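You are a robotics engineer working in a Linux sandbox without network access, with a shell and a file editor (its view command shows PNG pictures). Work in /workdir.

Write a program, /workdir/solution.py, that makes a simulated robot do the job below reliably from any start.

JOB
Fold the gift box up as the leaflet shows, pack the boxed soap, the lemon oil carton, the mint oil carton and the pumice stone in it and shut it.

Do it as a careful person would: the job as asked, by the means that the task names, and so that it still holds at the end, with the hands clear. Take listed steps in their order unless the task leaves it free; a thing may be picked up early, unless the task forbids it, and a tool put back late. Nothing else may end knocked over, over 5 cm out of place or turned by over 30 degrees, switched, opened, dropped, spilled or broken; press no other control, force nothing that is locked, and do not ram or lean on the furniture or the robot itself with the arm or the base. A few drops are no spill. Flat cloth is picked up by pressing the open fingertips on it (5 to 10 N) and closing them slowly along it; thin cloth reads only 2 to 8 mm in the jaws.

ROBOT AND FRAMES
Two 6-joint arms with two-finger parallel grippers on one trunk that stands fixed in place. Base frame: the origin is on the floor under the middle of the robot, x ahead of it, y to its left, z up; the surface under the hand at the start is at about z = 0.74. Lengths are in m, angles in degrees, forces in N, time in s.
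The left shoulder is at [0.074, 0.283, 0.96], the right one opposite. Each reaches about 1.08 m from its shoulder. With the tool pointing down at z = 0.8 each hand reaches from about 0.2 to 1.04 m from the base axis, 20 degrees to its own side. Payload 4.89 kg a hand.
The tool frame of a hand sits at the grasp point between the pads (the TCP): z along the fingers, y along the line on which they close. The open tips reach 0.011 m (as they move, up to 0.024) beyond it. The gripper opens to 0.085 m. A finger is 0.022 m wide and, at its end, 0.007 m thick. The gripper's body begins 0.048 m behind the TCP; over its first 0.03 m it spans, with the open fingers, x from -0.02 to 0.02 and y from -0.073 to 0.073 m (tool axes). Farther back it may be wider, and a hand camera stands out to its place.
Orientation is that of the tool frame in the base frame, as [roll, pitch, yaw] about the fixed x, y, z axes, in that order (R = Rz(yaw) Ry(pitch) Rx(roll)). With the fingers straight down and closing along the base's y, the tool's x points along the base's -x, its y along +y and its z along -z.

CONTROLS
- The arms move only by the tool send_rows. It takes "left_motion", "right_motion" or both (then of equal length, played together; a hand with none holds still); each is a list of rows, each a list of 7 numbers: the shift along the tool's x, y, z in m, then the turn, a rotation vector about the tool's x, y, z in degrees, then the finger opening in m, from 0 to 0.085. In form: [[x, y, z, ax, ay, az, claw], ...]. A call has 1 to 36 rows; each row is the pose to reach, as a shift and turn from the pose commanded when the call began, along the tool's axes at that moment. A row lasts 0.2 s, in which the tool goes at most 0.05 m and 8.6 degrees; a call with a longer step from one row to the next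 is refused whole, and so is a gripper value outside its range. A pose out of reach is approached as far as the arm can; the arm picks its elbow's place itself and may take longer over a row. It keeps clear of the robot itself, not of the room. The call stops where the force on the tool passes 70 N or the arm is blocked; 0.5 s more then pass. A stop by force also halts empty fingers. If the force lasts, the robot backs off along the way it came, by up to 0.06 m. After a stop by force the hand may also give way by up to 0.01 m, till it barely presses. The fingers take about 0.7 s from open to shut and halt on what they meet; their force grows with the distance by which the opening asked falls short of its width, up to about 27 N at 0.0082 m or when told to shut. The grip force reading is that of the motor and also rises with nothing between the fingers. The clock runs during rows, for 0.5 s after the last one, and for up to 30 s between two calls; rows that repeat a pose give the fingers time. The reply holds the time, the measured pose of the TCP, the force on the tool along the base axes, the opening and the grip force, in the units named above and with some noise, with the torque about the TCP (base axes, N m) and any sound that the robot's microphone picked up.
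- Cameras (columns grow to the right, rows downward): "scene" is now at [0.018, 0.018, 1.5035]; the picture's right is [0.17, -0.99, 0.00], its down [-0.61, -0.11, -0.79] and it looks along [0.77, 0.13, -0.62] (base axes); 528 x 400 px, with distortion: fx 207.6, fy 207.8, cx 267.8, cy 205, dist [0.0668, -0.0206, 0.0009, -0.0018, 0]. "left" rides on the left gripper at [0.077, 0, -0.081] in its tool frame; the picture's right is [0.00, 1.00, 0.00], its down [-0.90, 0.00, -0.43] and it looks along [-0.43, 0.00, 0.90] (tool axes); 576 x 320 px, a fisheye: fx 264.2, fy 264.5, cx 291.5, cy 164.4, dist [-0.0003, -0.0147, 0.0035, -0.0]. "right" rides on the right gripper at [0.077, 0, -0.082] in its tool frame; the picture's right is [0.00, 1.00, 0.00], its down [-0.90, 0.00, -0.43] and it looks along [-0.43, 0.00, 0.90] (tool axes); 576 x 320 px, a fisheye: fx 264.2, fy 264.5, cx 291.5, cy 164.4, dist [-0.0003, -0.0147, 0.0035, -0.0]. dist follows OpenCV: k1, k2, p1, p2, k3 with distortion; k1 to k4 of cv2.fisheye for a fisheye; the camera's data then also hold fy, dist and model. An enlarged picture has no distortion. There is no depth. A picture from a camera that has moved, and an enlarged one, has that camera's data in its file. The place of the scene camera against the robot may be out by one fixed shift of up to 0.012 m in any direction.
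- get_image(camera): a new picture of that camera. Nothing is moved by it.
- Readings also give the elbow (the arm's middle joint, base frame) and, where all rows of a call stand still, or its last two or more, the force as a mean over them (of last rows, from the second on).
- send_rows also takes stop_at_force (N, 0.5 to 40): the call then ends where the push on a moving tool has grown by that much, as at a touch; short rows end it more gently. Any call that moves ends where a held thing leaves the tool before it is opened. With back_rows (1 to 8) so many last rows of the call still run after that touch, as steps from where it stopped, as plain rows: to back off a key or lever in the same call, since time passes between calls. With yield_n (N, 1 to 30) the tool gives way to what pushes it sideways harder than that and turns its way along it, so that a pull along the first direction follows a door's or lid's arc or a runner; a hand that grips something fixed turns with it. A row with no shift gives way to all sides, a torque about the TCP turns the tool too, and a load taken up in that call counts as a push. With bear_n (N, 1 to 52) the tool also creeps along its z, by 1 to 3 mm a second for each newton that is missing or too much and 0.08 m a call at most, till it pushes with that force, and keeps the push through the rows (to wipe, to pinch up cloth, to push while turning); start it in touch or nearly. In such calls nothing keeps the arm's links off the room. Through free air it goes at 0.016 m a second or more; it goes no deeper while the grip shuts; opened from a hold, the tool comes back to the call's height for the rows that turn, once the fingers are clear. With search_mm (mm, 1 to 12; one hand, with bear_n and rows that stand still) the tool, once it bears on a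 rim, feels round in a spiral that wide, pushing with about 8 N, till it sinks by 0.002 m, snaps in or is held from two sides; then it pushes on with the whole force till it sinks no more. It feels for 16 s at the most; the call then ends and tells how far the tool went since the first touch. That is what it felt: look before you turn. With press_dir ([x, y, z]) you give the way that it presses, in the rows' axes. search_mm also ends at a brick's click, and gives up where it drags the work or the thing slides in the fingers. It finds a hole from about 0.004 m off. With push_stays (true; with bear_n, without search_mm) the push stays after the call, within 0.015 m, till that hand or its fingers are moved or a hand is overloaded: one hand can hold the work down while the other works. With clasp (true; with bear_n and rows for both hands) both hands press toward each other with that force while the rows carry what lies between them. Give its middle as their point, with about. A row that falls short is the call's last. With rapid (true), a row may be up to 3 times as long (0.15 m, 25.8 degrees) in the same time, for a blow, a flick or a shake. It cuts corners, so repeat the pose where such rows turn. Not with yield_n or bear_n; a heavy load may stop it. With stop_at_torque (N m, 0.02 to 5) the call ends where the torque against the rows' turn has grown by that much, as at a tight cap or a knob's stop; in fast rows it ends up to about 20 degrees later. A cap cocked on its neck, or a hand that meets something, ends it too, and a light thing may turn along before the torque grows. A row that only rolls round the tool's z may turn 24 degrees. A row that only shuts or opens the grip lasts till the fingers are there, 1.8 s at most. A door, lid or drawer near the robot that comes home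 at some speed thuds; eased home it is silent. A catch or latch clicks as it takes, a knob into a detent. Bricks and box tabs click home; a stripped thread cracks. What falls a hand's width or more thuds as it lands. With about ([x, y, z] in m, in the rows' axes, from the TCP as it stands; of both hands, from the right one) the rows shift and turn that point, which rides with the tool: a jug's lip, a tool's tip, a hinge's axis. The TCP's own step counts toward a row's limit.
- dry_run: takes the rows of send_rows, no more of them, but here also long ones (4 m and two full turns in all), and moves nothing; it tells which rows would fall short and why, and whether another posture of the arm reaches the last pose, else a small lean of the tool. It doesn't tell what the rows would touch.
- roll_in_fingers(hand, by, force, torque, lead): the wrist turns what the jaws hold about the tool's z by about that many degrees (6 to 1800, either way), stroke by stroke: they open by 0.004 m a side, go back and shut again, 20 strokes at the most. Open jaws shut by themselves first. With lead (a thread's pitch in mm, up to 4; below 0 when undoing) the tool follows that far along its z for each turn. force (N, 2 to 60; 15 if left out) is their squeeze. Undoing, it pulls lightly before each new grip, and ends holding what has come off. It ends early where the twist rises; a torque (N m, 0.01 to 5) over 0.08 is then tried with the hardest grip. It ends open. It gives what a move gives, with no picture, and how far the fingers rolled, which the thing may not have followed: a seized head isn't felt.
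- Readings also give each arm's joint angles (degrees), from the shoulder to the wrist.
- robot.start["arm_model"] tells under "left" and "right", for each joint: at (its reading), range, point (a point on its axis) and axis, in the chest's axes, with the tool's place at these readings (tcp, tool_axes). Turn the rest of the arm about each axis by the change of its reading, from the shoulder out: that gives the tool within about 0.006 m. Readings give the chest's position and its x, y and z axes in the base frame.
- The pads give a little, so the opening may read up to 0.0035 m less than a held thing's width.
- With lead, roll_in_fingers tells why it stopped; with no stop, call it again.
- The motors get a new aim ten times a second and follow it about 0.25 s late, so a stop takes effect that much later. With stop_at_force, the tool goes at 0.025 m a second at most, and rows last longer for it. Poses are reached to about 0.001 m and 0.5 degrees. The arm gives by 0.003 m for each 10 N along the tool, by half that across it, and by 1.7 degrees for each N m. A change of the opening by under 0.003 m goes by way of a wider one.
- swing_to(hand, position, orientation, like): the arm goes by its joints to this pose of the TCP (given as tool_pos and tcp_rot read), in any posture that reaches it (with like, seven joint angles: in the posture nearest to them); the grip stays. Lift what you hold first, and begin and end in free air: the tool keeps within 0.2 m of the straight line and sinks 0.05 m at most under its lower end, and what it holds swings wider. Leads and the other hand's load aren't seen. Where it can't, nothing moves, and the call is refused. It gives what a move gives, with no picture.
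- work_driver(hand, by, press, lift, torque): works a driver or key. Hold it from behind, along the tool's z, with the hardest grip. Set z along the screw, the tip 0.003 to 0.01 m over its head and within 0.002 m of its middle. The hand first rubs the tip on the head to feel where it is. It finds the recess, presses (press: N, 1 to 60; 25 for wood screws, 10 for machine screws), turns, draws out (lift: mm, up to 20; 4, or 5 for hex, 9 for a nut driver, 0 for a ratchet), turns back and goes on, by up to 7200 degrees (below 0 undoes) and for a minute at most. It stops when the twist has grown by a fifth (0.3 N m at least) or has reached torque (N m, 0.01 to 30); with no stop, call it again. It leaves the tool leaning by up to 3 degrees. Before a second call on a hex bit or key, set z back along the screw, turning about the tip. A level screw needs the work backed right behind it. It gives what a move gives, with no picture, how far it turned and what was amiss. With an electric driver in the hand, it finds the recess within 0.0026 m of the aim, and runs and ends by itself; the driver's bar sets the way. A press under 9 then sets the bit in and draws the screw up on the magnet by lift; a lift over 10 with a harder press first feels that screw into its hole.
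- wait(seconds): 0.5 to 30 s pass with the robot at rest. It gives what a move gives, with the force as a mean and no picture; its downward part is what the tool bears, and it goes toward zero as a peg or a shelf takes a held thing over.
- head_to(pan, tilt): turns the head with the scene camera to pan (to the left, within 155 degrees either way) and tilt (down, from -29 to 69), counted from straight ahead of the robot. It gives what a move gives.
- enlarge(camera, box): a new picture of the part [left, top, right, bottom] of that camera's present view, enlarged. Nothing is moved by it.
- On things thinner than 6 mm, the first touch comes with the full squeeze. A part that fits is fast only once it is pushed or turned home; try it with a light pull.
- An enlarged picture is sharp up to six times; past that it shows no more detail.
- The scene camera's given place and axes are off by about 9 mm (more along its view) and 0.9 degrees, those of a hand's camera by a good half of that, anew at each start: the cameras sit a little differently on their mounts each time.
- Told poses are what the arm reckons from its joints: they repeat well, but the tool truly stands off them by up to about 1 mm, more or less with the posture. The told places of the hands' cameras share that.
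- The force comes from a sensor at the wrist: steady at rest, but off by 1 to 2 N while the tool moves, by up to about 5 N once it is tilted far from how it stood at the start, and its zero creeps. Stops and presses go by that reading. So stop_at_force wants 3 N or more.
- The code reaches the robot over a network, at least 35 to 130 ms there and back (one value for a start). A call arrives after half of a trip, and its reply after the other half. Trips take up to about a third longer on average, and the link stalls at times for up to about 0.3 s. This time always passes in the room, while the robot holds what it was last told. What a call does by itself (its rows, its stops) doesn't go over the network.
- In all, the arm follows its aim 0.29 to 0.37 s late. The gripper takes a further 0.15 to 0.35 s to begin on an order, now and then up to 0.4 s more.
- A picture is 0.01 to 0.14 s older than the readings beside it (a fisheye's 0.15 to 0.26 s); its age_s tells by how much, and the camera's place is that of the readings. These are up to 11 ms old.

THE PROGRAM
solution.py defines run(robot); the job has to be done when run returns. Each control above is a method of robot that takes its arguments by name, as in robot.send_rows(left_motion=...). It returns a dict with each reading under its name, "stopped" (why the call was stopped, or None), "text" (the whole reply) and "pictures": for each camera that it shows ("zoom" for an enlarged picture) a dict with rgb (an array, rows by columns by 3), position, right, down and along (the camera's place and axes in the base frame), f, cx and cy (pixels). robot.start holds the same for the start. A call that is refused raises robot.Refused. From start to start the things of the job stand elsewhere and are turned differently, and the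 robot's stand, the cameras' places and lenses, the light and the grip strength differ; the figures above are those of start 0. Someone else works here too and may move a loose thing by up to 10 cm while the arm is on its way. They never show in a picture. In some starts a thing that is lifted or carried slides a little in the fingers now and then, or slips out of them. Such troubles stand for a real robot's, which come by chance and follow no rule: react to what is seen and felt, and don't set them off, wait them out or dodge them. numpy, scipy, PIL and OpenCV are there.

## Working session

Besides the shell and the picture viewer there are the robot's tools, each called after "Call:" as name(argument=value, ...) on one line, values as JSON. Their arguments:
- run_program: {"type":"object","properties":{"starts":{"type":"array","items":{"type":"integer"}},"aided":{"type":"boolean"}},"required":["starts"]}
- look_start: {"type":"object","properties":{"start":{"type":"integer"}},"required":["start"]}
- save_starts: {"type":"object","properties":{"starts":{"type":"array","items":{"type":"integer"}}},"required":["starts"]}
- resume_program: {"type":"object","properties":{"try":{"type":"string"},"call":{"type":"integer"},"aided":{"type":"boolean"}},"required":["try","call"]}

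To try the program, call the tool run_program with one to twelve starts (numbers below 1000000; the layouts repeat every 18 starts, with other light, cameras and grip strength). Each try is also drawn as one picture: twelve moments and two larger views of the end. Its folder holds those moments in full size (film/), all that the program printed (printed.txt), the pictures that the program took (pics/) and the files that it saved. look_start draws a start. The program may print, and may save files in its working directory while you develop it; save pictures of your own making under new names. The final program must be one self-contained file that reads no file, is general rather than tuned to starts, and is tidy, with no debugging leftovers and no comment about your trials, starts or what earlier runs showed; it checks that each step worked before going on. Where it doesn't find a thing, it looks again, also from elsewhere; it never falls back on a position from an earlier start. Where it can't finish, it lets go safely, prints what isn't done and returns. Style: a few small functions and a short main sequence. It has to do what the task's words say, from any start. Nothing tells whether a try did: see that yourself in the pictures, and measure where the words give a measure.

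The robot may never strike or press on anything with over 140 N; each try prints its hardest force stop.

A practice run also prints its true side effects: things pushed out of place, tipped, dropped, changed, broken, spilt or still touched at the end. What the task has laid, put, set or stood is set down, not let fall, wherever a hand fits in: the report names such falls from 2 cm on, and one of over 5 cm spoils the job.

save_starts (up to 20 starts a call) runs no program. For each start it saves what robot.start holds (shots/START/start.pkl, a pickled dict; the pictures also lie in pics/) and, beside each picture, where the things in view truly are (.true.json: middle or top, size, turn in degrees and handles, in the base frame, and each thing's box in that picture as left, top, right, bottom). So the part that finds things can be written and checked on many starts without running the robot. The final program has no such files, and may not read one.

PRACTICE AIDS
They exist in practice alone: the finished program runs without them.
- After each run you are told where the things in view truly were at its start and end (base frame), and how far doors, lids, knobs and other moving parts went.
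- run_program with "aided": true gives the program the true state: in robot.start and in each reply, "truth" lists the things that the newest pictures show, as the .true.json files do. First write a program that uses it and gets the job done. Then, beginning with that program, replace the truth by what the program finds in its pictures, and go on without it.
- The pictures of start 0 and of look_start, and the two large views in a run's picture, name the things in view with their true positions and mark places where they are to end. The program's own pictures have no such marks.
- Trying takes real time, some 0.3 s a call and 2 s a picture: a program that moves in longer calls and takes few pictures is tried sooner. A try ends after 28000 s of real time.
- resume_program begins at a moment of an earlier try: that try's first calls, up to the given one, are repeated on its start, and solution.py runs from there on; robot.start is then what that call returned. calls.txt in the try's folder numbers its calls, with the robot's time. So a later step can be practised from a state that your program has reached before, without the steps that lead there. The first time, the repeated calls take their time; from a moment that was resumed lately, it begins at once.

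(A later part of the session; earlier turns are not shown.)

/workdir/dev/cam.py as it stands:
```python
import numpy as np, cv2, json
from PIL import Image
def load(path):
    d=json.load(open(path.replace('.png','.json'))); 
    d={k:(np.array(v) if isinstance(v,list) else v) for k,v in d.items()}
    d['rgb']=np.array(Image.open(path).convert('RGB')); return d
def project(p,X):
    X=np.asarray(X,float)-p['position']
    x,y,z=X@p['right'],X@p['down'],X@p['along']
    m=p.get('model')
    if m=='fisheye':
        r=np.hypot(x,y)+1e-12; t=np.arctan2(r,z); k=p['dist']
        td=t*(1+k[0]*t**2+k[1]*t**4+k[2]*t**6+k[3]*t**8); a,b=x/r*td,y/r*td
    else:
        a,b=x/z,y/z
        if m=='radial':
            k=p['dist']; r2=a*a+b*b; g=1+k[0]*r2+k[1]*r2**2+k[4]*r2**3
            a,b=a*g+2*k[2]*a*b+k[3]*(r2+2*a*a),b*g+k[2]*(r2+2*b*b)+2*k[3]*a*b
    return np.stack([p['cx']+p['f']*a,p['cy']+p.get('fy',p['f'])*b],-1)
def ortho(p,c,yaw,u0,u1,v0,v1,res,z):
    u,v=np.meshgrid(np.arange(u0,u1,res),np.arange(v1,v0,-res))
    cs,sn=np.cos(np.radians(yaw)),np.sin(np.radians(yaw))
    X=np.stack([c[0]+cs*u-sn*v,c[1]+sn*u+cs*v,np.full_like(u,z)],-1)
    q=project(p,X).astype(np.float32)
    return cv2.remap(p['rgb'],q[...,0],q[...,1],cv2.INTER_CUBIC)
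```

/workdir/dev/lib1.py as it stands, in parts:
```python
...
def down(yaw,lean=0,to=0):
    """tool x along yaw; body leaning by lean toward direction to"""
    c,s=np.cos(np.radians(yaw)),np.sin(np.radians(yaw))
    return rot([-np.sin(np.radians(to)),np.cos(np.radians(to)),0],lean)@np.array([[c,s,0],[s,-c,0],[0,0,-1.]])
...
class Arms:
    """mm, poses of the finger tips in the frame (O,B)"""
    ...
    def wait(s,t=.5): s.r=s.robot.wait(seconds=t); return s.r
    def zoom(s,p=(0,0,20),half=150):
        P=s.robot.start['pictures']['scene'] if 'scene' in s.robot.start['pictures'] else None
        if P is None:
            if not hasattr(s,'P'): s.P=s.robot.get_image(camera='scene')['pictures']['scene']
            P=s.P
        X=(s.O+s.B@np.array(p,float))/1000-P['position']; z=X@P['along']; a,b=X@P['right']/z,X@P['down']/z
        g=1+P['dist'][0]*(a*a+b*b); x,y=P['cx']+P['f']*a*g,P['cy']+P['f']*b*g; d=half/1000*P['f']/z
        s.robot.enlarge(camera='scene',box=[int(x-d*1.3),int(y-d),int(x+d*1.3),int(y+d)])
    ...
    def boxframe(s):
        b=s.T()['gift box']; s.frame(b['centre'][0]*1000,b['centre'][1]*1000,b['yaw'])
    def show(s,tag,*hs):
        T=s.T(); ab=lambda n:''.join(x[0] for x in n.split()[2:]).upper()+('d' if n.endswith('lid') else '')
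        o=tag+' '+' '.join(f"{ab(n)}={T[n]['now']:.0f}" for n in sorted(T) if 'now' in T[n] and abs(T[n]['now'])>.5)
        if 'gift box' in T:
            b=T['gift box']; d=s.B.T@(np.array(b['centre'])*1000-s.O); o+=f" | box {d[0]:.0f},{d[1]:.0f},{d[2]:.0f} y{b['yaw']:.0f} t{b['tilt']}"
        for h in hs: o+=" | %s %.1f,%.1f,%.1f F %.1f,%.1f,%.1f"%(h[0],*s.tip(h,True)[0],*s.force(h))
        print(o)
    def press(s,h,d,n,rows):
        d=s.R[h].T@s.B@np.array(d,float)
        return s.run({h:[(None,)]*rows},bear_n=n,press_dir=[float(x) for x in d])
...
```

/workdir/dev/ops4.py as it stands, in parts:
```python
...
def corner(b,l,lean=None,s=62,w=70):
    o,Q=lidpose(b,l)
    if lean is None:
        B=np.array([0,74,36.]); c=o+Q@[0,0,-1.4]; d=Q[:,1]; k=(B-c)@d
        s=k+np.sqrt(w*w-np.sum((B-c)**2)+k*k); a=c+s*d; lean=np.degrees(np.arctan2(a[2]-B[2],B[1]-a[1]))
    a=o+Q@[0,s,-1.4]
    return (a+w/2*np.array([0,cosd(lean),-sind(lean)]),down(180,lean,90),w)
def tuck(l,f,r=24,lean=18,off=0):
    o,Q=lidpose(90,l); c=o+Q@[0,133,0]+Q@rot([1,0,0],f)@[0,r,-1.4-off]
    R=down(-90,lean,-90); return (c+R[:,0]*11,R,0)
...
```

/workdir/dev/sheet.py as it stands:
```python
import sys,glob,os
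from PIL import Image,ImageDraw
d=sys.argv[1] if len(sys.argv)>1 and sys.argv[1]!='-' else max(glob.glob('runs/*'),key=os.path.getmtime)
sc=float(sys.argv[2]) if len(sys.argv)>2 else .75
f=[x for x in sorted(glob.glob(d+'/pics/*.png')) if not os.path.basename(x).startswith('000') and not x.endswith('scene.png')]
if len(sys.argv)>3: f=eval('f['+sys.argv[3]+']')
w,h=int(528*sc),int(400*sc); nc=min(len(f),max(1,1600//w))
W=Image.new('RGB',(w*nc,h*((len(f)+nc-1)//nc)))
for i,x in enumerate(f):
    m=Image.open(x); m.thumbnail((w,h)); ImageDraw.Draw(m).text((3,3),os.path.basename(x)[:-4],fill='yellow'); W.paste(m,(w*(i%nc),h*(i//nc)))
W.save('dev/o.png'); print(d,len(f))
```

```bash
cd /workdir; cat runs/041_start13/printed.txt | cut -c1-200 | head -20; python3 dev/sheet.py runs/041_start13 1.0 -2:
```

```text
s IW=93 LBE=86 LLW=81 LS=89 RBE=87 RLW=86 RS=89 | box 0,0,2 y0 t0 | l -1.9,309.2,119.5 F 0.3,0.0,0.1 | r 0.7,180.1,7.9 F 2.8,-1.0,21.0
edge IW=93 LBE=86 LLW=81 LS=89 LF=1 RBE=87 RLW=86 RS=89 | box 0,0,2 y0 t0 | l 0.0,295.0,1.2 F 0.9,1.5,0.2
over IW=93 LBE=86 LLW=81 LS=89 LF=14 RBE=87 RLW=86 RS=89 | box 0,-1,2 y0 t0 | l 0.5,292.5,5.7 F 0.4,11.3,-2.1
top IW=93 LBE=86 LLW=81 LS=89 LF=87 RBE=87 RLW=86 RS=89 | box 0,-1,2 y0 t0 | l 0.4,258.5,23.1 F 0.4,5.0,1.0
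rel IW=93 LBE=86 LLW=81 LS=89 LF=43 RBE=87 RLW=86 RS=89 | box 0,-1,2 y0 t0 | l -0.2,282.8,69.6 F 0.4,0.4,-0.5
pinch 2.7 FW=89 IW=93 LBE=86 LFE=90 LF=43 RBE=87 RFE=90 RS=89 WT=86 | box -1,0,2 y0 t0 | r 90.7,4.2,22.6 F 0.4,-3.2,-0.3
grip 2.7 FW=89 IW=93 LBE=86 LLW=90 LF=43 RBE=87 RFE=90 RS=89 WT=86 | box -1,0,2 y0 t0 | l -88.4,193.8,14.4 F 1.9,-1.1,-0.7 | r 90.4,4.8,22.5 F -0.8,-2.1,-0.7
90 FW=89 IW=93 LLW=89 Ld=5 LF=43 RBE=89 RFE=90 RLW=86 RS=90 WT=86 | box -1,-2,2 y1 t0 | l -88.8,58.1,124.3 F -0.2,2.4,-0.3 | r 90.9,3.9,22.6 F 1.0,-5.2,-0.4
rel BW=39 FW=89 IW=93 LLW=81 LF=43 RBE=87 RFE=90 RS=90 WT=86 | box -1,0,2 y0 t0 | l -88.3,120.3,168.8 F 0.2,-0.2,-0.9 | r 91.0,4.4,22.7 F 0.6,-3.5,-1.4
50 0 FW=89 IW=93 LFE=90 LLW=81 Ld=1 LF=43 RFE=90 RLW=86 RS=90 WT=86 | box -1,-1,2 y0 t0 | l -0.3,191.5,90.7 F 0.9,1.4,-1.4 | r -0.0,-82.9,31.8 F 1.1,-3.5,-1.1
70 3 BW=70 FW=89 IW=93 LFE=90 LLW=81 Ld=4 LF=43 RFE=90 RLW=86 WT=86 | box 0,0,3 y0 t1 | l 0.5,138.1,117.1 F 1.0,1.5,-0.4 | r -0.0,-83.0,31.9 F 0.5,-3.6,-1.0
88 6 BW=88 FW=89 IW=93 LFE=90 LLW=81 Ld=7 LF=43 RFE=90 RLW=86 WT=86 | box 0,-1,2 y0 t0 | l -0.2,87.5,115.3 F 0.6,1.6,-0.6 | r -0.0,-83.1,31.9 F 0.2,-3.6,-1.3
90 15 BW=91 FW=89 IW=93 LBE=90 LFE=90 LLW=81 Ld=14 RFE=90 RLW=86 WT=86 | box 0,-1,1 y0 t0 | l -0.6,75.3,90.1 F 0.1,2.4,1.4 | r -0.1,-83.2,31.9 F 0.0,-4.5,-0.6
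90 25 BW=91 FW=89 IW=93 LBE=90 LFE=90 Ld=24 RBE=90 RFE=90 RLW=86 WT=86 | box 0,-1,1 y0 t0 | l -0.2,69.5,74.6 F 0.5,2.5,1.1 | r -0.1,-83.2,31.9 F 0.1,-4.7,-1.1
40 BW=91 FW=89 IW=93 LBE=90 LFE=90 Ld=38 RBE=90 RFE=90 RLW=86 WT=86 | box 0,-1,1 y0 t0 | l 0.3,53.5,64.4 F 0.2,2.9,0.5 | r -0.0,-83.2,31.9 F 0.6,-4.9,-1.5
50 BW=91 FW=89 IW=93 LBE=90 LFE=90 Ld=48 LF=43 RBE=90 RFE=90 WT=86 | box 0,-1,1 y0 t0 | l 0.6,49.7,61.2 F 0.2,3.0,0.8
58 BW=91 FW=89 IW=93 LBE=90 LFE=90 Ld=56 LF=43 RBE=90 RFE=90 WT=86 | box -1,-1,1 y0 t0 | l -0.4,46.7,57.4 F 0.0,2.3,1.3
65 BW=91 FW=89 IW=93 LBE=90 LFE=90 Ld=63 LF=43 RBE=90 RFE=90 WT=86 | box -1,-1,1 y0 t0 | l -0.5,44.5,54.3 F 0.7,2.6,1.3
pre BW=86 FW=89 IW=93 LBE=89 LLW=86 Ld=65 LF=41 RBE=89 RLW=87 WT=86 | box 0,-3,1 y0 t0 | l 0.1,45.5,57.2 F -1.4,3.2,7.7 | r 0.8,-88.9,98.8 F 1.4,-7.1,-2.0
f55 BW=83 FW=89 IW=93 LBE=89 LLW=86 Ld=69 LF=58 RBE=89 RLW=87 WT=86 | box 0,-2,2 y0 t0 | l 0.3,44.8,56.4 F -1.5,3.3,7.4 | r 0.9,-82.8,86.9 F 1.1,-7.2,-1.6
runs/041_start13 2
```

View /workdir/dev/o.png

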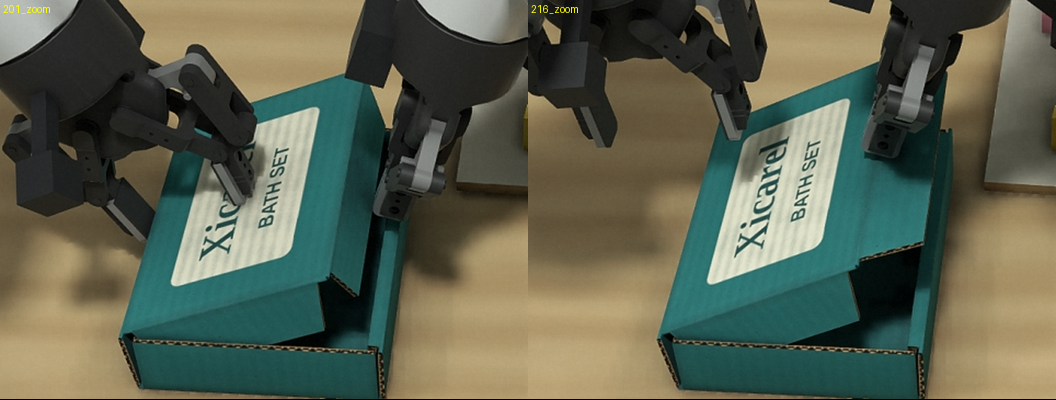

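```bash
cd /workdir; wc -l runs/041_start13/calls.txt; sed -n '140,176p' runs/041_start13/calls.txt | tr '\n' ';'; cat dev/ops4.py
```

```text
175 runs/041_start13/calls.txt
140 350.7 s send_rows;141 355.4 s wait;142 360.0 s send_rows;143 363.0 s send_rows;144 367.4 s send_rows;145 371.1 s send_rows;146 373.1 s send_rows;147 375.4 s send_rows;148 377.6 s send_rows;149 379.1 s send_rows;150 380.4 s send_rows;151 381.8 s send_rows;152 382.9 s send_rows;153 384.0 s send_rows;154 385.1 s send_rows;155 386.9 s send_rows;156 388.4 s send_rows;157 390.4 s send_rows;158 391.5 s send_rows;159 392.6 s send_rows;160 393.8 s send_rows;161 393.9 s get_image;162 394.0 s enlarge;163 395.1 s send_rows;164 396.1 s send_rows;165 397.1 s send_rows;166 398.2 s send_rows;167 399.2 s send_rows;168 400.1 s send_rows;169 401.1 s send_rows;170 402.6 s send_rows;171 409.4 s send_rows;172 411.9 s send_rows;173 417.5 s wait;174 443.1 s wait;175 443.2 s enlarge;def lidpose(b,l):
    Q=rot([1,0,0],b+l); return np.array([0,71.6+42.9*cosd(b),1.4+42.9*sind(b)]),Q
def raise_lid(A,h):
    def grip(a,w=0,back=0):
        o,Q=lidpose(a,0); R=Q@down(90,45,90); return (o+Q@np.array([-88.5,80,14])-R[:,2]*back,R,w)
    A.run({h:[grip(0,30,60),grip(0,30)]}); A.run({h:[(None,None,0)]*6}); A.show('grip %.1f'%(A.r[h+'_width']*1000),L,Rr)
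    A.run({h:[grip(a) for a in range(5,91,5)]}); A.wait(4); A.show('90',L,Rr)
    A.run({h:[grip(a) for a in range(85,54,-5)]+[grip(55,30)]*4+[grip(55,30,60)]}); A.show('rel',L,Rr)
def corner(b,l,lean=None,s=62,w=70):
    o,Q=lidpose(b,l)
    if lean is None:
        B=np.array([0,74,36.]); c=o+Q@[0,0,-1.4]; d=Q[:,1]; k=(B-c)@d
        s=k+np.sqrt(w*w-np.sum((B-c)**2)+k*k); a=c+s*d; lean=np.degrees(np.arctan2(a[2]-B[2],B[1]-a[1]))
    a=o+Q@[0,s,-1.4]
    return (a+w/2*np.array([0,cosd(lean),-sind(lean)]),down(180,lean,90),w)
def tuck(l,f,r=24,lean=18,off=0):
    o,Q=lidpose(90,l); c=o+Q@[0,133,0]+Q@rot([1,0,0],f)@[0,r,-1.4-off]
    R=down(-90,lean,-90); return (c+R[:,0]*11,R,0)
def shut(A,h,g,p,R,f0):
    Rs=down(-90,35,-90)
    A.run({g:[(None,None,24)]*5+[(p-R[:,2]*110,R,24),((0,-105,90),Rs,0),((0,-95,32),),(np.array([0,-74,38])+Rs[:,0]*11,)]})
    A.run({h:[((0,310,120),down(180,60,90),70),((0,290,68),),((0,225,62),)]})
    for b,l,s,lean in ((50,0,115,60),(70,3,110,58),(88,6,100,55),(90,15,75,52),(90,25,62,50)):
        A.run({h:[corner(b,l,lean,s)]},v=8); A.show(f'{b} {l}',h,g)
    A.run({h:[corner(90,40)]},v=8); A.show('40',h,g)
    for l in (50,58,65): A.run({h:[corner(90,l)]},v=6); A.show(f'{l}',h)
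    A.run({g:[((0,-105,40),),((0,-105,80),down(-90,18,-90),0),tuck(65,f0,off=12)]}); A.show('pre',h,g)
    for f in (f0+5,75,85,95,103):
        A.run({g:[tuck(65+(f>80)*(f-80)/5,f)],h:[corner(90,65+(f>80)*(f-80)/5)]},v=4); A.show(f'f{f}',h,g)
    A.zoom((0,0,50),120)
    for l in (73,76,78):
        A.run({g:[tuck(l,103,r=22-(l-73)*1.5)],h:[corner(90,l)]},v=3); A.show(f'{l}',h,g)
    A.run({g:[((0,-100,70),)]}); A.show('off',h)
    for l in (82,86,90): A.run({h:[corner(90,l)]},v=3); A.show(f'{l}',h)
    A.run({g:[((0,-90,80),),((0,-45,75),),((0,-45,53),)]}); A.press(g,(0,0,-1),10,30); A.show('press',h,g)
    A.run({g:[((0,-50,120),)],h:[((0,70,120),)]},v=10); A.show('rel'); A.wait(5); A.show('5'); A.wait(25); A.show('30')
    A.zoom((0,0,50),120)
```

```bash
cd /workdir; cat > dev/m3.py <<'EOF'
def run(robot):
    A=Arms(robot); A.w[L]=70; A.w[Rr]=0; A.boxframe(); A.show('s',L,Rr); h,g=L,Rr
    A.run({g:[((0,-110,40),),((0,-120,125),down(-90,18,-90),0)]}); A.show('left',h)
    A.O=A.O+A.B@[0,-5,0]
    def cor(l,w):
        p,R,w=corner(90,l,w=w); return (p+[0,-1,0],R,w)
    A.run({h:[cor(64,68)]},v=2); A.show('seat',h)
    A.run({g:[tuck(65,40,off=20,r=22)]})
    A.run({g:[tuck(l,f,r=r) for l,f,r in((65,45,22),(65,60,22),(66,75,21),(68,90,20),(70,102,20))],h:[cor(l,w) for l,w in((65,68),(65,67),(66,66),(68,65),(70,64))]},v=3); A.show('arc',h,g)
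    for l,r,w in ((75,19,61),(79,17,58)):
        A.run({g:[tuck(l,102,r=r)]*2,h:[cor(l,w)]*2},v=3); A.show(f'{l}',h,g)
    A.run({h:[cor(83,58)]},v=3); A.show('83',h,g)
    A.zoom((0,0,50),120)
    A.run({g:[((0,-100,70),)]}); A.show('off',h)
    for l in (86,90): A.run({h:[cor(l,58)]},v=3); A.show(f'{l}',h)
    A.run({g:[((0,-90,80),),((0,-45,75),),((0,-45,53),)]}); A.press(g,(0,0,-1),10,30); A.show('press',h,g)
    A.run({g:[((0,-50,120),)],h:[((0,70,120),)]},v=10); A.show('rel'); A.wait(5); A.show('5'); A.wait(25); A.show('30');A.wait(30); A.show('60')
    A.zoom((0,0,50),120)
EOF
cat dev/lib1.py dev/ops3.py dev/ops4.py dev/m3.py > solution.py
```

```text
(no output)
```

Call:
resume_program(try="041_start13", call=154, aided=true)

```text
start 13: the program ran to its end; ended at 476 s after 19 calls; force stops 0; side effects: bath box flap is still touched; picture: runs/042_start13/film.png
truly, at the start (base frame, m): gift box middle [0.739, 0.205, 0.741], turned -79.0 degrees; boxed soap middle [0.951, -0.003, 0.762], turned -88.0 degrees; gift box inside top [0.74, 0.205, 0.743], turned -79.0 degrees; lemon oil carton middle [0.837, 0.001, 0.764], turned -8.0 degrees; mint oil carton middle [0.833, -0.094, 0.764], turned 3.0 degrees; pumice stone middle [0.948, -0.113, 0.76], turned -12.0 degrees; gift box inner wall middle [0.599, 0.178, 0.741], turned to -0.0 degrees (shut 90.0, open 0.0); gift box wall top middle [0.623, 0.183, 0.741], turned to -0.0 degrees (shut 90.0, open 0.0); gift box left front ear middle [0.624, 0.298, 0.741], turned to -0.0 degrees (shut 90.0, open 0.0); goods board middle [0.89, -0.051, 0.744], turned -92.0 degrees; gift box front wall middle [0.647, 0.187, 0.741], turned to -0.0 degrees (shut 90.0, open 0.0); gift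 box right front ear middle [0.666, 0.076, 0.741], turned to -0.0 degrees (shut 90.0, open 0.0); gift box right side middle [0.76, 0.094, 0.741], turned to 0.0 degrees (shut 90.0, open 0.0); gift box left side middle [0.717, 0.316, 0.741], turned to 0.0 degrees (shut 90.0, open 0.0); gift box right back ear middle [0.851, 0.111, 0.741], turned to 0.0 degrees (shut 90.0, open 0.0)
truly, at the end (base frame, m): gift box middle [0.69, 0.155, 0.741], turned 0.0 degrees; boxed soap middle [0.951, -0.003, 0.762], turned -88.0 degrees; gift box inside top [0.69, 0.157, 0.743], turned 0.0 degrees; lemon oil carton middle [0.837, 0.001, 0.764], turned -8.0 degrees; mint oil carton middle [0.833, -0.094, 0.764], turned 3.0 degrees; pumice stone middle [0.948, -0.113, 0.76], turned -12.0 degrees; gift box lid flap middle [0.69, 0.098, 0.851], turned to 6.7 degrees (shut 90.0, open 0.0); gift box lid middle [0.69, 0.173, 0.815], turned to 69.5 degrees (shut 90.0, open 0.0); gift box wall top middle [0.69, 0.087, 0.785], turned to 85.6 degrees (shut 90.0, open 0.0); gift box inner wall middle [0.69, 0.091, 0.764], turned to 93.4 degrees (shut 90.0, open 0.0); gift box back wall middle [0.691, 0.23, 0.763], turned to 83.4 degrees (shut 90.0, open 0.0); gift box front wall middle [0.69, 0.084, 0.763], turned to 89.3 degrees (shut 90.0, open 0.0); gift box left lid wing middle [0.602, 0.163, 0.801], turned to 86.5 degrees (shut 90.0, open 0.0); gift box left front ear middle [0.625, 0.087, 0.764], turned to 89.5 degrees (shut 90.0, open 0.0); gift box right lid wing middle [0.778, 0.163, 0.801], turned to 87.1 degrees (shut 90.0, open 0.0); gift box left back ear middle [0.623, 0.224, 0.763], turned to 89.0 degrees (shut 90.0, open 0.0)
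truly, parts that move: gift box inner wall turns from 90 (shut) to 0 (open) degrees: -0 at the start, -0 to 93.4 on the way, 93.4 at the end; gift box wall top turns from 90 (shut) to 0 (open) degrees: -0 at the start, -0 to 85.6 on the way, 85.6 at the end; gift box left front ear turns from 90 (shut) to 0 (open) degrees: -0 at the start, -0 to 89.5 on the way, 89.5 at the end; gift box front wall turns from 90 (shut) to 0 (open) degrees: -0 at the start, -0 to 89.4 on the way, 89.3 at the end; gift box right front ear turns from 90 (shut) to 0 (open) degrees: -0 at the start, -0 to -0 on the way, -0 at the end; gift box right side turns from 90 (shut) to 0 (open) degrees: 0 at the start, 0 to 90 on the way, 89.7 at the end; gift box left side turns from 90 (shut) to 0 (open) degrees: 0 at the start, 0 to 88.8 on the way, 88.8 at the end; gift box right back ear turns from 90 (shut) to 0 (open) degrees: 0 at the start, 0 to 90.1 on the way, 89.3 at the end
s BW=91 FW=89 IW=93 LBE=90 LLW=86 Ld=63 LF=43 RBE=90 RLW=87 WT=86 | box 0,0,1 y0 t0 | l 0.7,45.4,54.2 F 0.7,2.6,1.3 | r 0.7,-82.4,32.3 F 1.2,-4.5,-1.1
left BW=90 LBE=90 LLW=86 LS=89 Ld=63 LF=43 RBE=90 RLW=87 RS=90 WT=86 | box 0,-3,1 y0 t0 | l 0.6,45.0,54.2 F 0.6,0.1,1.8
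seat BW=91 LBE=90 LLW=86 LS=89 Ld=62 LF=43 RBE=90 RLW=87 RS=90 WT=86 | box 0,-7,1 y0 t0 | l 0.3,43.6,54.0 F 0.7,0.4,0.6
arc BW=89 FW=89 IW=93 LBE=89 LLW=87 Ld=74 LF=81 RBE=89 RLW=87 WT=86 | box 0,3,2 y0 t0 | l 0.3,46.3,50.6 F 0.7,6.2,-1.9 | r 0.3,-70.0,67.0 F -0.7,-8.5,0.8
75 BW=88 FW=89 IW=93 LBE=89 LLW=87 Ld=78 LF=76 RBE=89 RLW=87 WT=86 | box 1,3,2 y0 t0 | l 0.4,47.7,48.2 F -1.5,8.6,-0.4 | r 1.2,-71.5,60.5 F 0.6,-9.7,9.0
79 BW=86 FW=89 IW=93 LBE=89 LLW=87 Ld=81 LF=70 RBE=89 RLW=87 WT=86 | box 1,3,3 y0 t1 | l 0.6,48.9,49.0 F -0.2,13.0,4.6 | r 1.2,-72.5,58.2 F -2.1,-11.5,16.8
83 BW=86 FW=89 IW=93 LBE=89 LLW=87 Ld=81 LF=69 RBE=89 RLW=87 WT=86 | box 1,3,2 y0 t0 | l 0.6,49.2,48.7 F -0.8,14.5,8.5 | r 1.2,-72.1,57.5 F -1.6,-10.4,14.9
STOP stopped in row 2 (left hand): the held thing left the tool; the commanded pose is now the measured one
off BW=90 FW=89 IW=93 LBE=90 LFE=90 LLW=87 Ld=81 LF=44 RBE=90 WT=86 | box 0,-1,1 y0 t0 | l 0.1,43.9,45.6 F 0.6,0.7,0.7
86 BW=89 FW=89 IW=93 LBE=89 LFE=90 LLW=87 Ld=84 LF=44 RBE=89 WT=86 | box 1,-3,1 y0 t0 | l 1.0,43.8,45.1 F 0.3,-0.8,1.8
90 BW=89 FW=89 IW=93 LBE=89 LFE=90 LLW=87 Ld=88 LF=30 RBE=89 WT=86 | box 0,-3,1 y0 t0 | l 0.4,44.3,43.5 F 1.3,-0.5,7.9
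press BW=87 FW=89 IW=93 LBE=89 LFE=90 LLW=87 Ld=92 LF=-12 RBE=89 WT=86 | box 0,-3,1 y0 t0 | l -0.2,44.7,41.2 F 1.4,-0.2,2.4 | r -0.2,-44.2,50.6 F -1.8,-0.6,9.6
rel BW=83 FW=89 IW=93 LBE=89 LFE=90 LLW=86 Ld=70 LF=6 RLW=87 WT=86 | box 0,-4,1 y0 t0
5 BW=83 FW=89 IW=93 LBE=89 LFE=90 LLW=86 Ld=70 LF=7 RLW=87 WT=86 | box 0,-4,1 y0 t0
30 BW=83 FW=89 IW=93 LBE=89 LFE=90 LLW=86 Ld=70 LF=7 RLW=87 WT=86 | box 0,-4,1 y0 t0
60 BW=83 FW=89 IW=93 LBE=89 LFE=90 LLW=86 Ld=70 LF=7 RLW=87 WT=86 | box 0,-5,1 y0 t0
```

```bash
cd /workdir; python3 dev/sheet.py runs/042_start13 1.0 -2:
```

```text
runs/042_start13 2
```

View /workdir/dev/o.png

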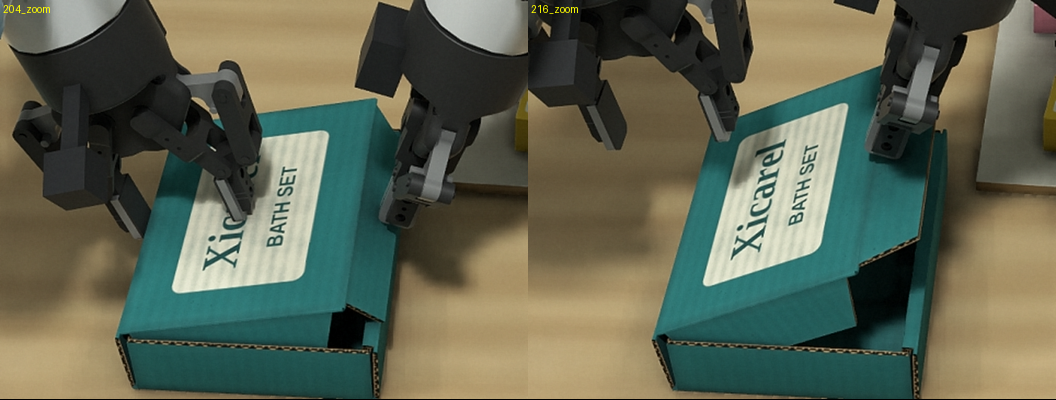

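```bash
cd /workdir; python3 - <<'EOF'
s=open('dev/m3.py').read()
a=s.index("    A.O=A.O+A.B@[0,-5,0]"); b=s.index("    A.zoom((0,0,50),120)")
s=s[:a]+"""    A.O=A.O+A.B@[0,-7,0]
    def cor(l,w):
        p,R,w=corner(90,l,w=w); return (p+[0,-2,0],R,w)
    A.run({h:[cor(62,70)]},v=2); A.show('seat',h)
    A.run({g:[tuck(60,35,off=20,r=29)]})
    for l,f,r in((60,45,29),(60,60,27),(60,75,25),(61,90,23),(62,108,21)):
        A.run({g:[tuck(l,f,r=r)]},v=3); A.show(f'arc{f}',h,g)
    for l,r,w in ((66,21,67),(71,21,64),(76,20,61),(80,16,61)):
        A.run({g:[tuck(l,108,r=r)]*2,h:[cor(l+1,w)]*2},v=3); A.show(f'{l}',h,g)
    A.run({h:[cor(84,61)]},v=3); A.show('83',h,g)
"""+s[b:].replace('cor(l,58)','cor(l,61)')
open('dev/m3.py','w').write(s)
EOF
cat dev/lib1.py dev/ops3.py dev/ops4.py dev/m3.py > solution.py
```

```text
(no output)
```

Call:
resume_program(try="041_start13", call=154, aided=true)

```text
start 13: the program ran to its end; ended at 484 s after 25 calls; force stops 0; side effects: none; picture: runs/043_start13/film.png
truly, at the start (base frame, m): gift box middle [0.739, 0.205, 0.741], turned -79.0 degrees; boxed soap middle [0.951, -0.003, 0.762], turned -88.0 degrees; gift box inside top [0.74, 0.205, 0.743], turned -79.0 degrees; lemon oil carton middle [0.837, 0.001, 0.764], turned -8.0 degrees; mint oil carton middle [0.833, -0.094, 0.764], turned 3.0 degrees; pumice stone middle [0.948, -0.113, 0.76], turned -12.0 degrees; gift box inner wall middle [0.599, 0.178, 0.741], turned to -0.0 degrees (shut 90.0, open 0.0); gift box wall top middle [0.623, 0.183, 0.741], turned to -0.0 degrees (shut 90.0, open 0.0); gift box left front ear middle [0.624, 0.298, 0.741], turned to -0.0 degrees (shut 90.0, open 0.0); goods board middle [0.89, -0.051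, 0.744], turned -92.0 degrees; gift box front wall middle [0.647, 0.187, 0.741], turned to -0.0 degrees (shut 90.0, open 0.0); gift box right front ear middle [0.666, 0.076, 0.741], turned to -0.0 degrees (shut 90.0, open 0.0); gift box right side middle [0.76, 0.094, 0.741], turned to 0.0 degrees (shut 90.0, open 0.0); gift box left side middle [0.717, 0.316, 0.741], turned to 0.0 degrees (shut 90.0, open 0.0); gift box right back ear middle [0.851, 0.111, 0.741], turned to 0.0 degrees (shut 90.0, open 0.0)
truly, at the end (base frame, m): gift box middle [0.69, 0.154, 0.741], turned 0.0 degrees; boxed soap middle [0.951, -0.003, 0.762], turned -88.0 degrees; gift box inside top [0.69, 0.156, 0.743], turned 0.0 degrees; lemon oil carton middle [0.837, 0.001, 0.764], turned -8.0 degrees; mint oil carton middle [0.833, -0.094, 0.764], turned 3.0 degrees; pumice stone middle [0.948, -0.113, 0.76], turned -12.0 degrees; gift box wall top middle [0.69, 0.086, 0.785], turned to 87.1 degrees (shut 90.0, open 0.0); gift box back wall middle [0.69, 0.227, 0.763], turned to 87.2 degrees (shut 90.0, open 0.0); gift box lid middle [0.69, 0.161, 0.781], turned to 95.6 degrees (shut 90.0, open 0.0); gift box inner wall middle [0.69, 0.089, 0.764], turned to 93.4 degrees (shut 90.0, open 0.0); gift box front wall middle [0.69, 0.082, 0.763], turned to 89.4 degrees (shut 90.0, open 0.0); gift box lid flap middle [0.69, 0.093, 0.761], turned to 82.1 degrees (shut 90.0, open 0.0); gift box left back ear middle [0.623, 0.223, 0.763], turned to 89.3 degrees (shut 90.0, open 0.0); gift box left front ear middle [0.625, 0.086, 0.763], turned to 89.5 degrees (shut 90.0, open 0.0); gift box left lid wing middle [0.602, 0.16, 0.765], turned to 87.5 degrees (shut 90.0, open 0.0); gift box right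 lid wing middle [0.778, 0.159, 0.765], turned to 87.5 degrees (shut 90.0, open 0.0)
truly, parts that move: gift box inner wall turns from 90 (shut) to 0 (open) degrees: -0 at the start, -0 to 93.4 on the way, 93.4 at the end; gift box wall top turns from 90 (shut) to 0 (open) degrees: -0 at the start, -0 to 87.1 on the way, 87.1 at the end; gift box left front ear turns from 90 (shut) to 0 (open) degrees: -0 at the start, -0 to 89.5 on the way, 89.5 at the end; gift box front wall turns from 90 (shut) to 0 (open) degrees: -0 at the start, -0 to 89.4 on the way, 89.4 at the end; gift box right front ear turns from 90 (shut) to 0 (open) degrees: -0 at the start, -0 to -0 on the way, -0 at the end; gift box right side turns from 90 (shut) to 0 (open) degrees: 0 at the start, 0 to 89.7 on the way, 89.7 at the end; gift box left side turns from 90 (shut) to 0 (open) degrees: 0 at the start, 0 to 89.7 on the way, 89.7 at the end; gift box right back ear turns from 90 (shut) to 0 (open) degrees: 0 at the start, 0 to 90.1 on the way, 89.3 at the end
r -0.3,-83.2,101.5 F -0.3,-2.7,-0.1
arc60 BW=90 FW=89 LBE=90 LLW=86 LS=89 Ld=63 LF=49 RBE=90 RLW=87 RS=90 WT=86 | box 0,-3,1 y0 t0 | l -0.1,42.1,54.7 F 0.3,0.5,-0.7 | r 0.2,-78.0,95.5 F -0.1,-2.7,-0.2
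arc75 BW=90 FW=89 LBE=90 LLW=86 LS=89 Ld=64 LF=56 RBE=90 RLW=87 RS=90 WT=86 | box -1,0,1 y0 t0 | l 0.0,42.8,54.6 F 0.5,2.7,-1.2 | r -0.2,-73.4,91.4 F -0.5,-4.7,1.7
arc90 BW=89 FW=89 LBE=90 LLW=86 LS=89 Ld=65 LF=74 RBE=90 RLW=87 RS=90 WT=86 | box 0,1,1 y0 t0 | l -0.2,43.5,54.6 F -0.1,4.7,-1.3 | r -0.1,-68.9,87.3 F 0.2,-7.1,2.3
arc108 BW=88 FW=89 LBE=89 LLW=86 LS=89 Ld=66 LF=94 RBE=89 RLW=87 RS=90 WT=86 | box 0,1,1 y0 t0 | l 0.2,44.2,54.6 F 0.6,6.6,-2.0 | r 0.6,-63.2,83.7 F -1.2,-8.5,0.7
66 BW=86 FW=89 LBE=89 LLW=87 LS=89 Ld=72 LF=96 RBE=89 RLW=87 RS=90 WT=86 | box 0,-1,1 y0 t0 | l 0.7,44.2,52.1 F -0.6,5.5,-0.8 | r 0.7,-65.7,74.7 F 1.1,-6.7,0.5
71 BW=86 FW=89 LBE=89 LLW=87 LS=89 Ld=77 LF=95 RBE=89 RLW=87 RS=90 WT=86 | box 0,-1,1 y0 t0 | l 0.8,43.9,49.6 F 0.1,5.0,-0.4 | r 1.0,-68.0,64.2 F 0.8,-7.6,0.7
76 BW=86 FW=89 LBE=89 LLW=87 LS=89 Ld=82 LF=98 RBE=89 RLW=87 RS=90 WT=86 | box 0,-1,1 y0 t0 | l 0.6,44.2,47.0 F 0.2,5.9,0.5 | r 0.2,-69.6,53.1 F 0.1,-7.8,0.4
80 BW=87 FW=89 LBE=89 LLW=87 LS=89 Ld=84 LF=98 RBE=89 RLW=87 RS=90 WT=86 | box 0,-1,2 y0 t0 | l 0.4,43.8,46.4 F 0.6,4.8,0.9 | r 0.3,-70.6,47.3 F -0.6,-6.8,-0.8
83 BW=87 FW=89 LBE=89 LLW=87 LS=89 Ld=84 LF=98 RBE=89 RLW=87 RS=90 WT=86 | box 1,-2,1 y0 t0 | l 0.9,43.0,46.5 F 0.9,5.1,5.2 | r 0.5,-70.9,46.4 F 0.7,-6.8,-1.0
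off BW=86 FW=89 IW=93 LBE=89 LFE=90 LLW=87 LS=89 Ld=86 LF=90 RBE=89 RLW=87 RS=90 WT=86 | box 0,-4,1 y0 t0 | l 0.4,41.9,44.8 F -0.3,1.6,3.3
86 BW=87 FW=89 IW=93 LBE=89 LFE=90 LLW=87 LS=89 Ld=88 LF=90 RBE=89 RLW=87 RS=90 WT=86 | box 0,-4,1 y0 t0 | l 0.5,41.5,43.9 F 0.7,1.2,3.2
90 BW=87 FW=89 IW=93 LBE=89 LFE=90 LLW=87 LS=89 Ld=92 LF=87 RBE=89 RLW=87 RS=90 WT=86 | box 0,-4,1 y0 t0 | l 0.5,40.9,41.9 F -0.1,1.4,2.8
press BW=87 FW=89 IW=93 LBE=89 LFE=90 LLW=88 LS=90 Ld=96 LF=82 RBE=89 RLW=88 RS=90 WT=87 | box 0,-4,1 y0 t0 | l 0.2,41.1,40.4 F 0.1,0.2,-0.1 | r -0.5,-45.8,42.5 F -1.9,-2.6,10.4
rel BW=87 FW=89 IW=93 LBE=89 LFE=90 LLW=88 LS=90 Ld=96 LF=82 RBE=89 RLW=88 RS=90 WT=87 | box 0,-4,1 y0 t0
5 BW=87 FW=89 IW=93 LBE=89 LFE=90 LLW=88 LS=90 Ld=96 LF=82 RBE=89 RLW=88 RS=90 WT=87 | box 0,-4,1 y0 t0
30 BW=87 FW=89 IW=93 LBE=89 LFE=90 LLW=88 LS=90 Ld=96 LF=82 RBE=89 RLW=88 RS=90 WT=87 | box 0,-4,1 y0 t0
60 BW=87 FW=89 IW=93 LBE=89 LFE=90 LLW=88 LS=90 Ld=96 LF=82 RBE=89 RLW=88 RS=90 WT=87 | box 0,-4,1 y0 t0
```

```bash
cd /workdir; head -6 runs/043_start13/printed.txt; python3 dev/sheet.py runs/043_start13 1.0 -2:
```

```text
s BW=91 FW=89 LBE=90 LLW=86 LS=89 Ld=63 LF=43 RBE=90 RLW=87 RS=90 WT=86 | box 0,0,1 y0 t0 | l 0.7,45.4,54.2 F 0.7,2.6,1.3 | r 0.7,-82.4,32.3 F 1.2,-4.5,-1.1
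left BW=91 FW=89 LBE=90 LLW=86 LS=89 Ld=63 LF=43 RBE=90 RLW=87 RS=90 WT=86 | box 0,-3,1 y0 t0 | l 0.6,45.1,54.4 F 0.4,1.1,0.8
seat BW=91 FW=89 LBE=90 LLW=86 LS=89 Ld=60 LF=43 RBE=90 RLW=87 RS=90 WT=86 | box 0,-7,1 y0 t0 | l -0.2,42.8,55.6 F 0.7,0.8,0.7
arc45 BW=91 FW=89 LBE=90 LLW=86 LS=89 Ld=60 LF=47 RBE=90 RLW=87 RS=90 WT=86 | box 0,-8,1 y0 t0 | l -0.1,42.1,54.7 F 0.1,0.3,0.2 | r -0.3,-83.2,101.5 F -0.3,-2.7,-0.1
arc60 BW=90 FW=89 LBE=90 LLW=86 LS=89 Ld=63 LF=49 RBE=90 RLW=87 RS=90 WT=86 | box 0,-3,1 y0 t0 | l -0.1,42.1,54.7 F 0.3,0.5,-0.7 | r 0.2,-78.0,95.5 F -0.1,-2.7,-0.2
arc75 BW=90 FW=89 LBE=90 LLW=86 LS=89 Ld=64 LF=56 RBE=90 RLW=87 RS=90 WT=86 | box -1,0,1 y0 t0 | l 0.0,42.8,54.6 F 0.5,2.7,-1.2 | r -0.2,-73.4,91.4 F -0.5,-4.7,1.7
runs/043_start13 2
```

View /workdir/dev/o.png

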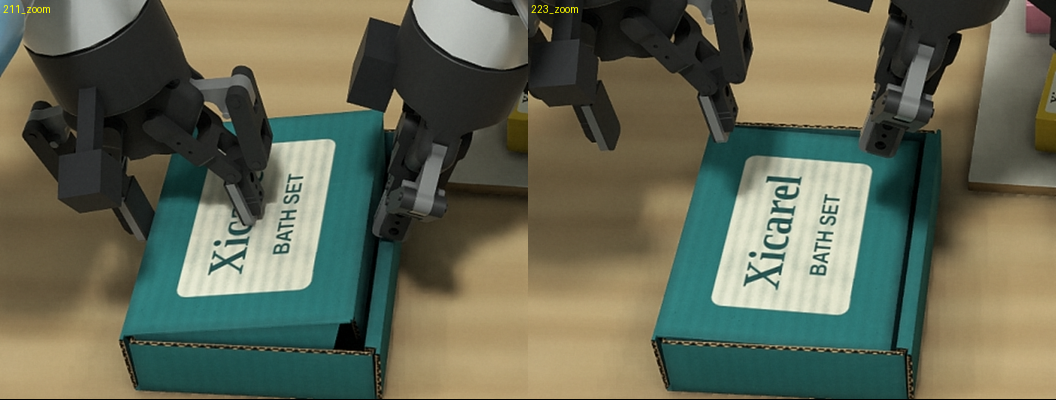

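```bash
cd /workdir; cp dev/m3.py dev/m_close_ok.py
cat dev/lay.py; python3 dev/lay.py
```

```text
import sys; sys.path.insert(0,'dev')
from cam import *
W=Image.new('RGB',(6*320,3*330))
for i in range(18):
    p=load(f'shots/{i}/pics/000_scene.png')
    # image: right = -y, up = +x
    o=np.ascontiguousarray(ortho(p,(0,0),-90,-.9,.7,-0.15,1.5,.005,.74)) if i!=9 else np.ascontiguousarray(ortho(p,(0,0),-90,-.6,1.,-0.15,1.5,.005,.74))
    u0=-.9 if i!=9 else -.6
    px=lambda x,y:(int((-y-u0)/.005),int((1.5-x)/.005))
    for s in (1,-1): cv2.circle(o,px(.06,s*.42),int(.927/.005),(255,0,0) if s<0 else (0,0,255),1)
    for x in (.5,.6,1.0): cv2.line(o,px(x,1),px(x,-1),(255,255,0),1)
    cv2.line(o,px(0,0),px(1.5,0),(255,255,0),1)
    cv2.putText(o,str(i),(5,20),0,.7,(255,255,255),2)
    W.paste(Image.fromarray(o),(320*(i%6),330*(i//6)))
W.save('dev/o.png')
```

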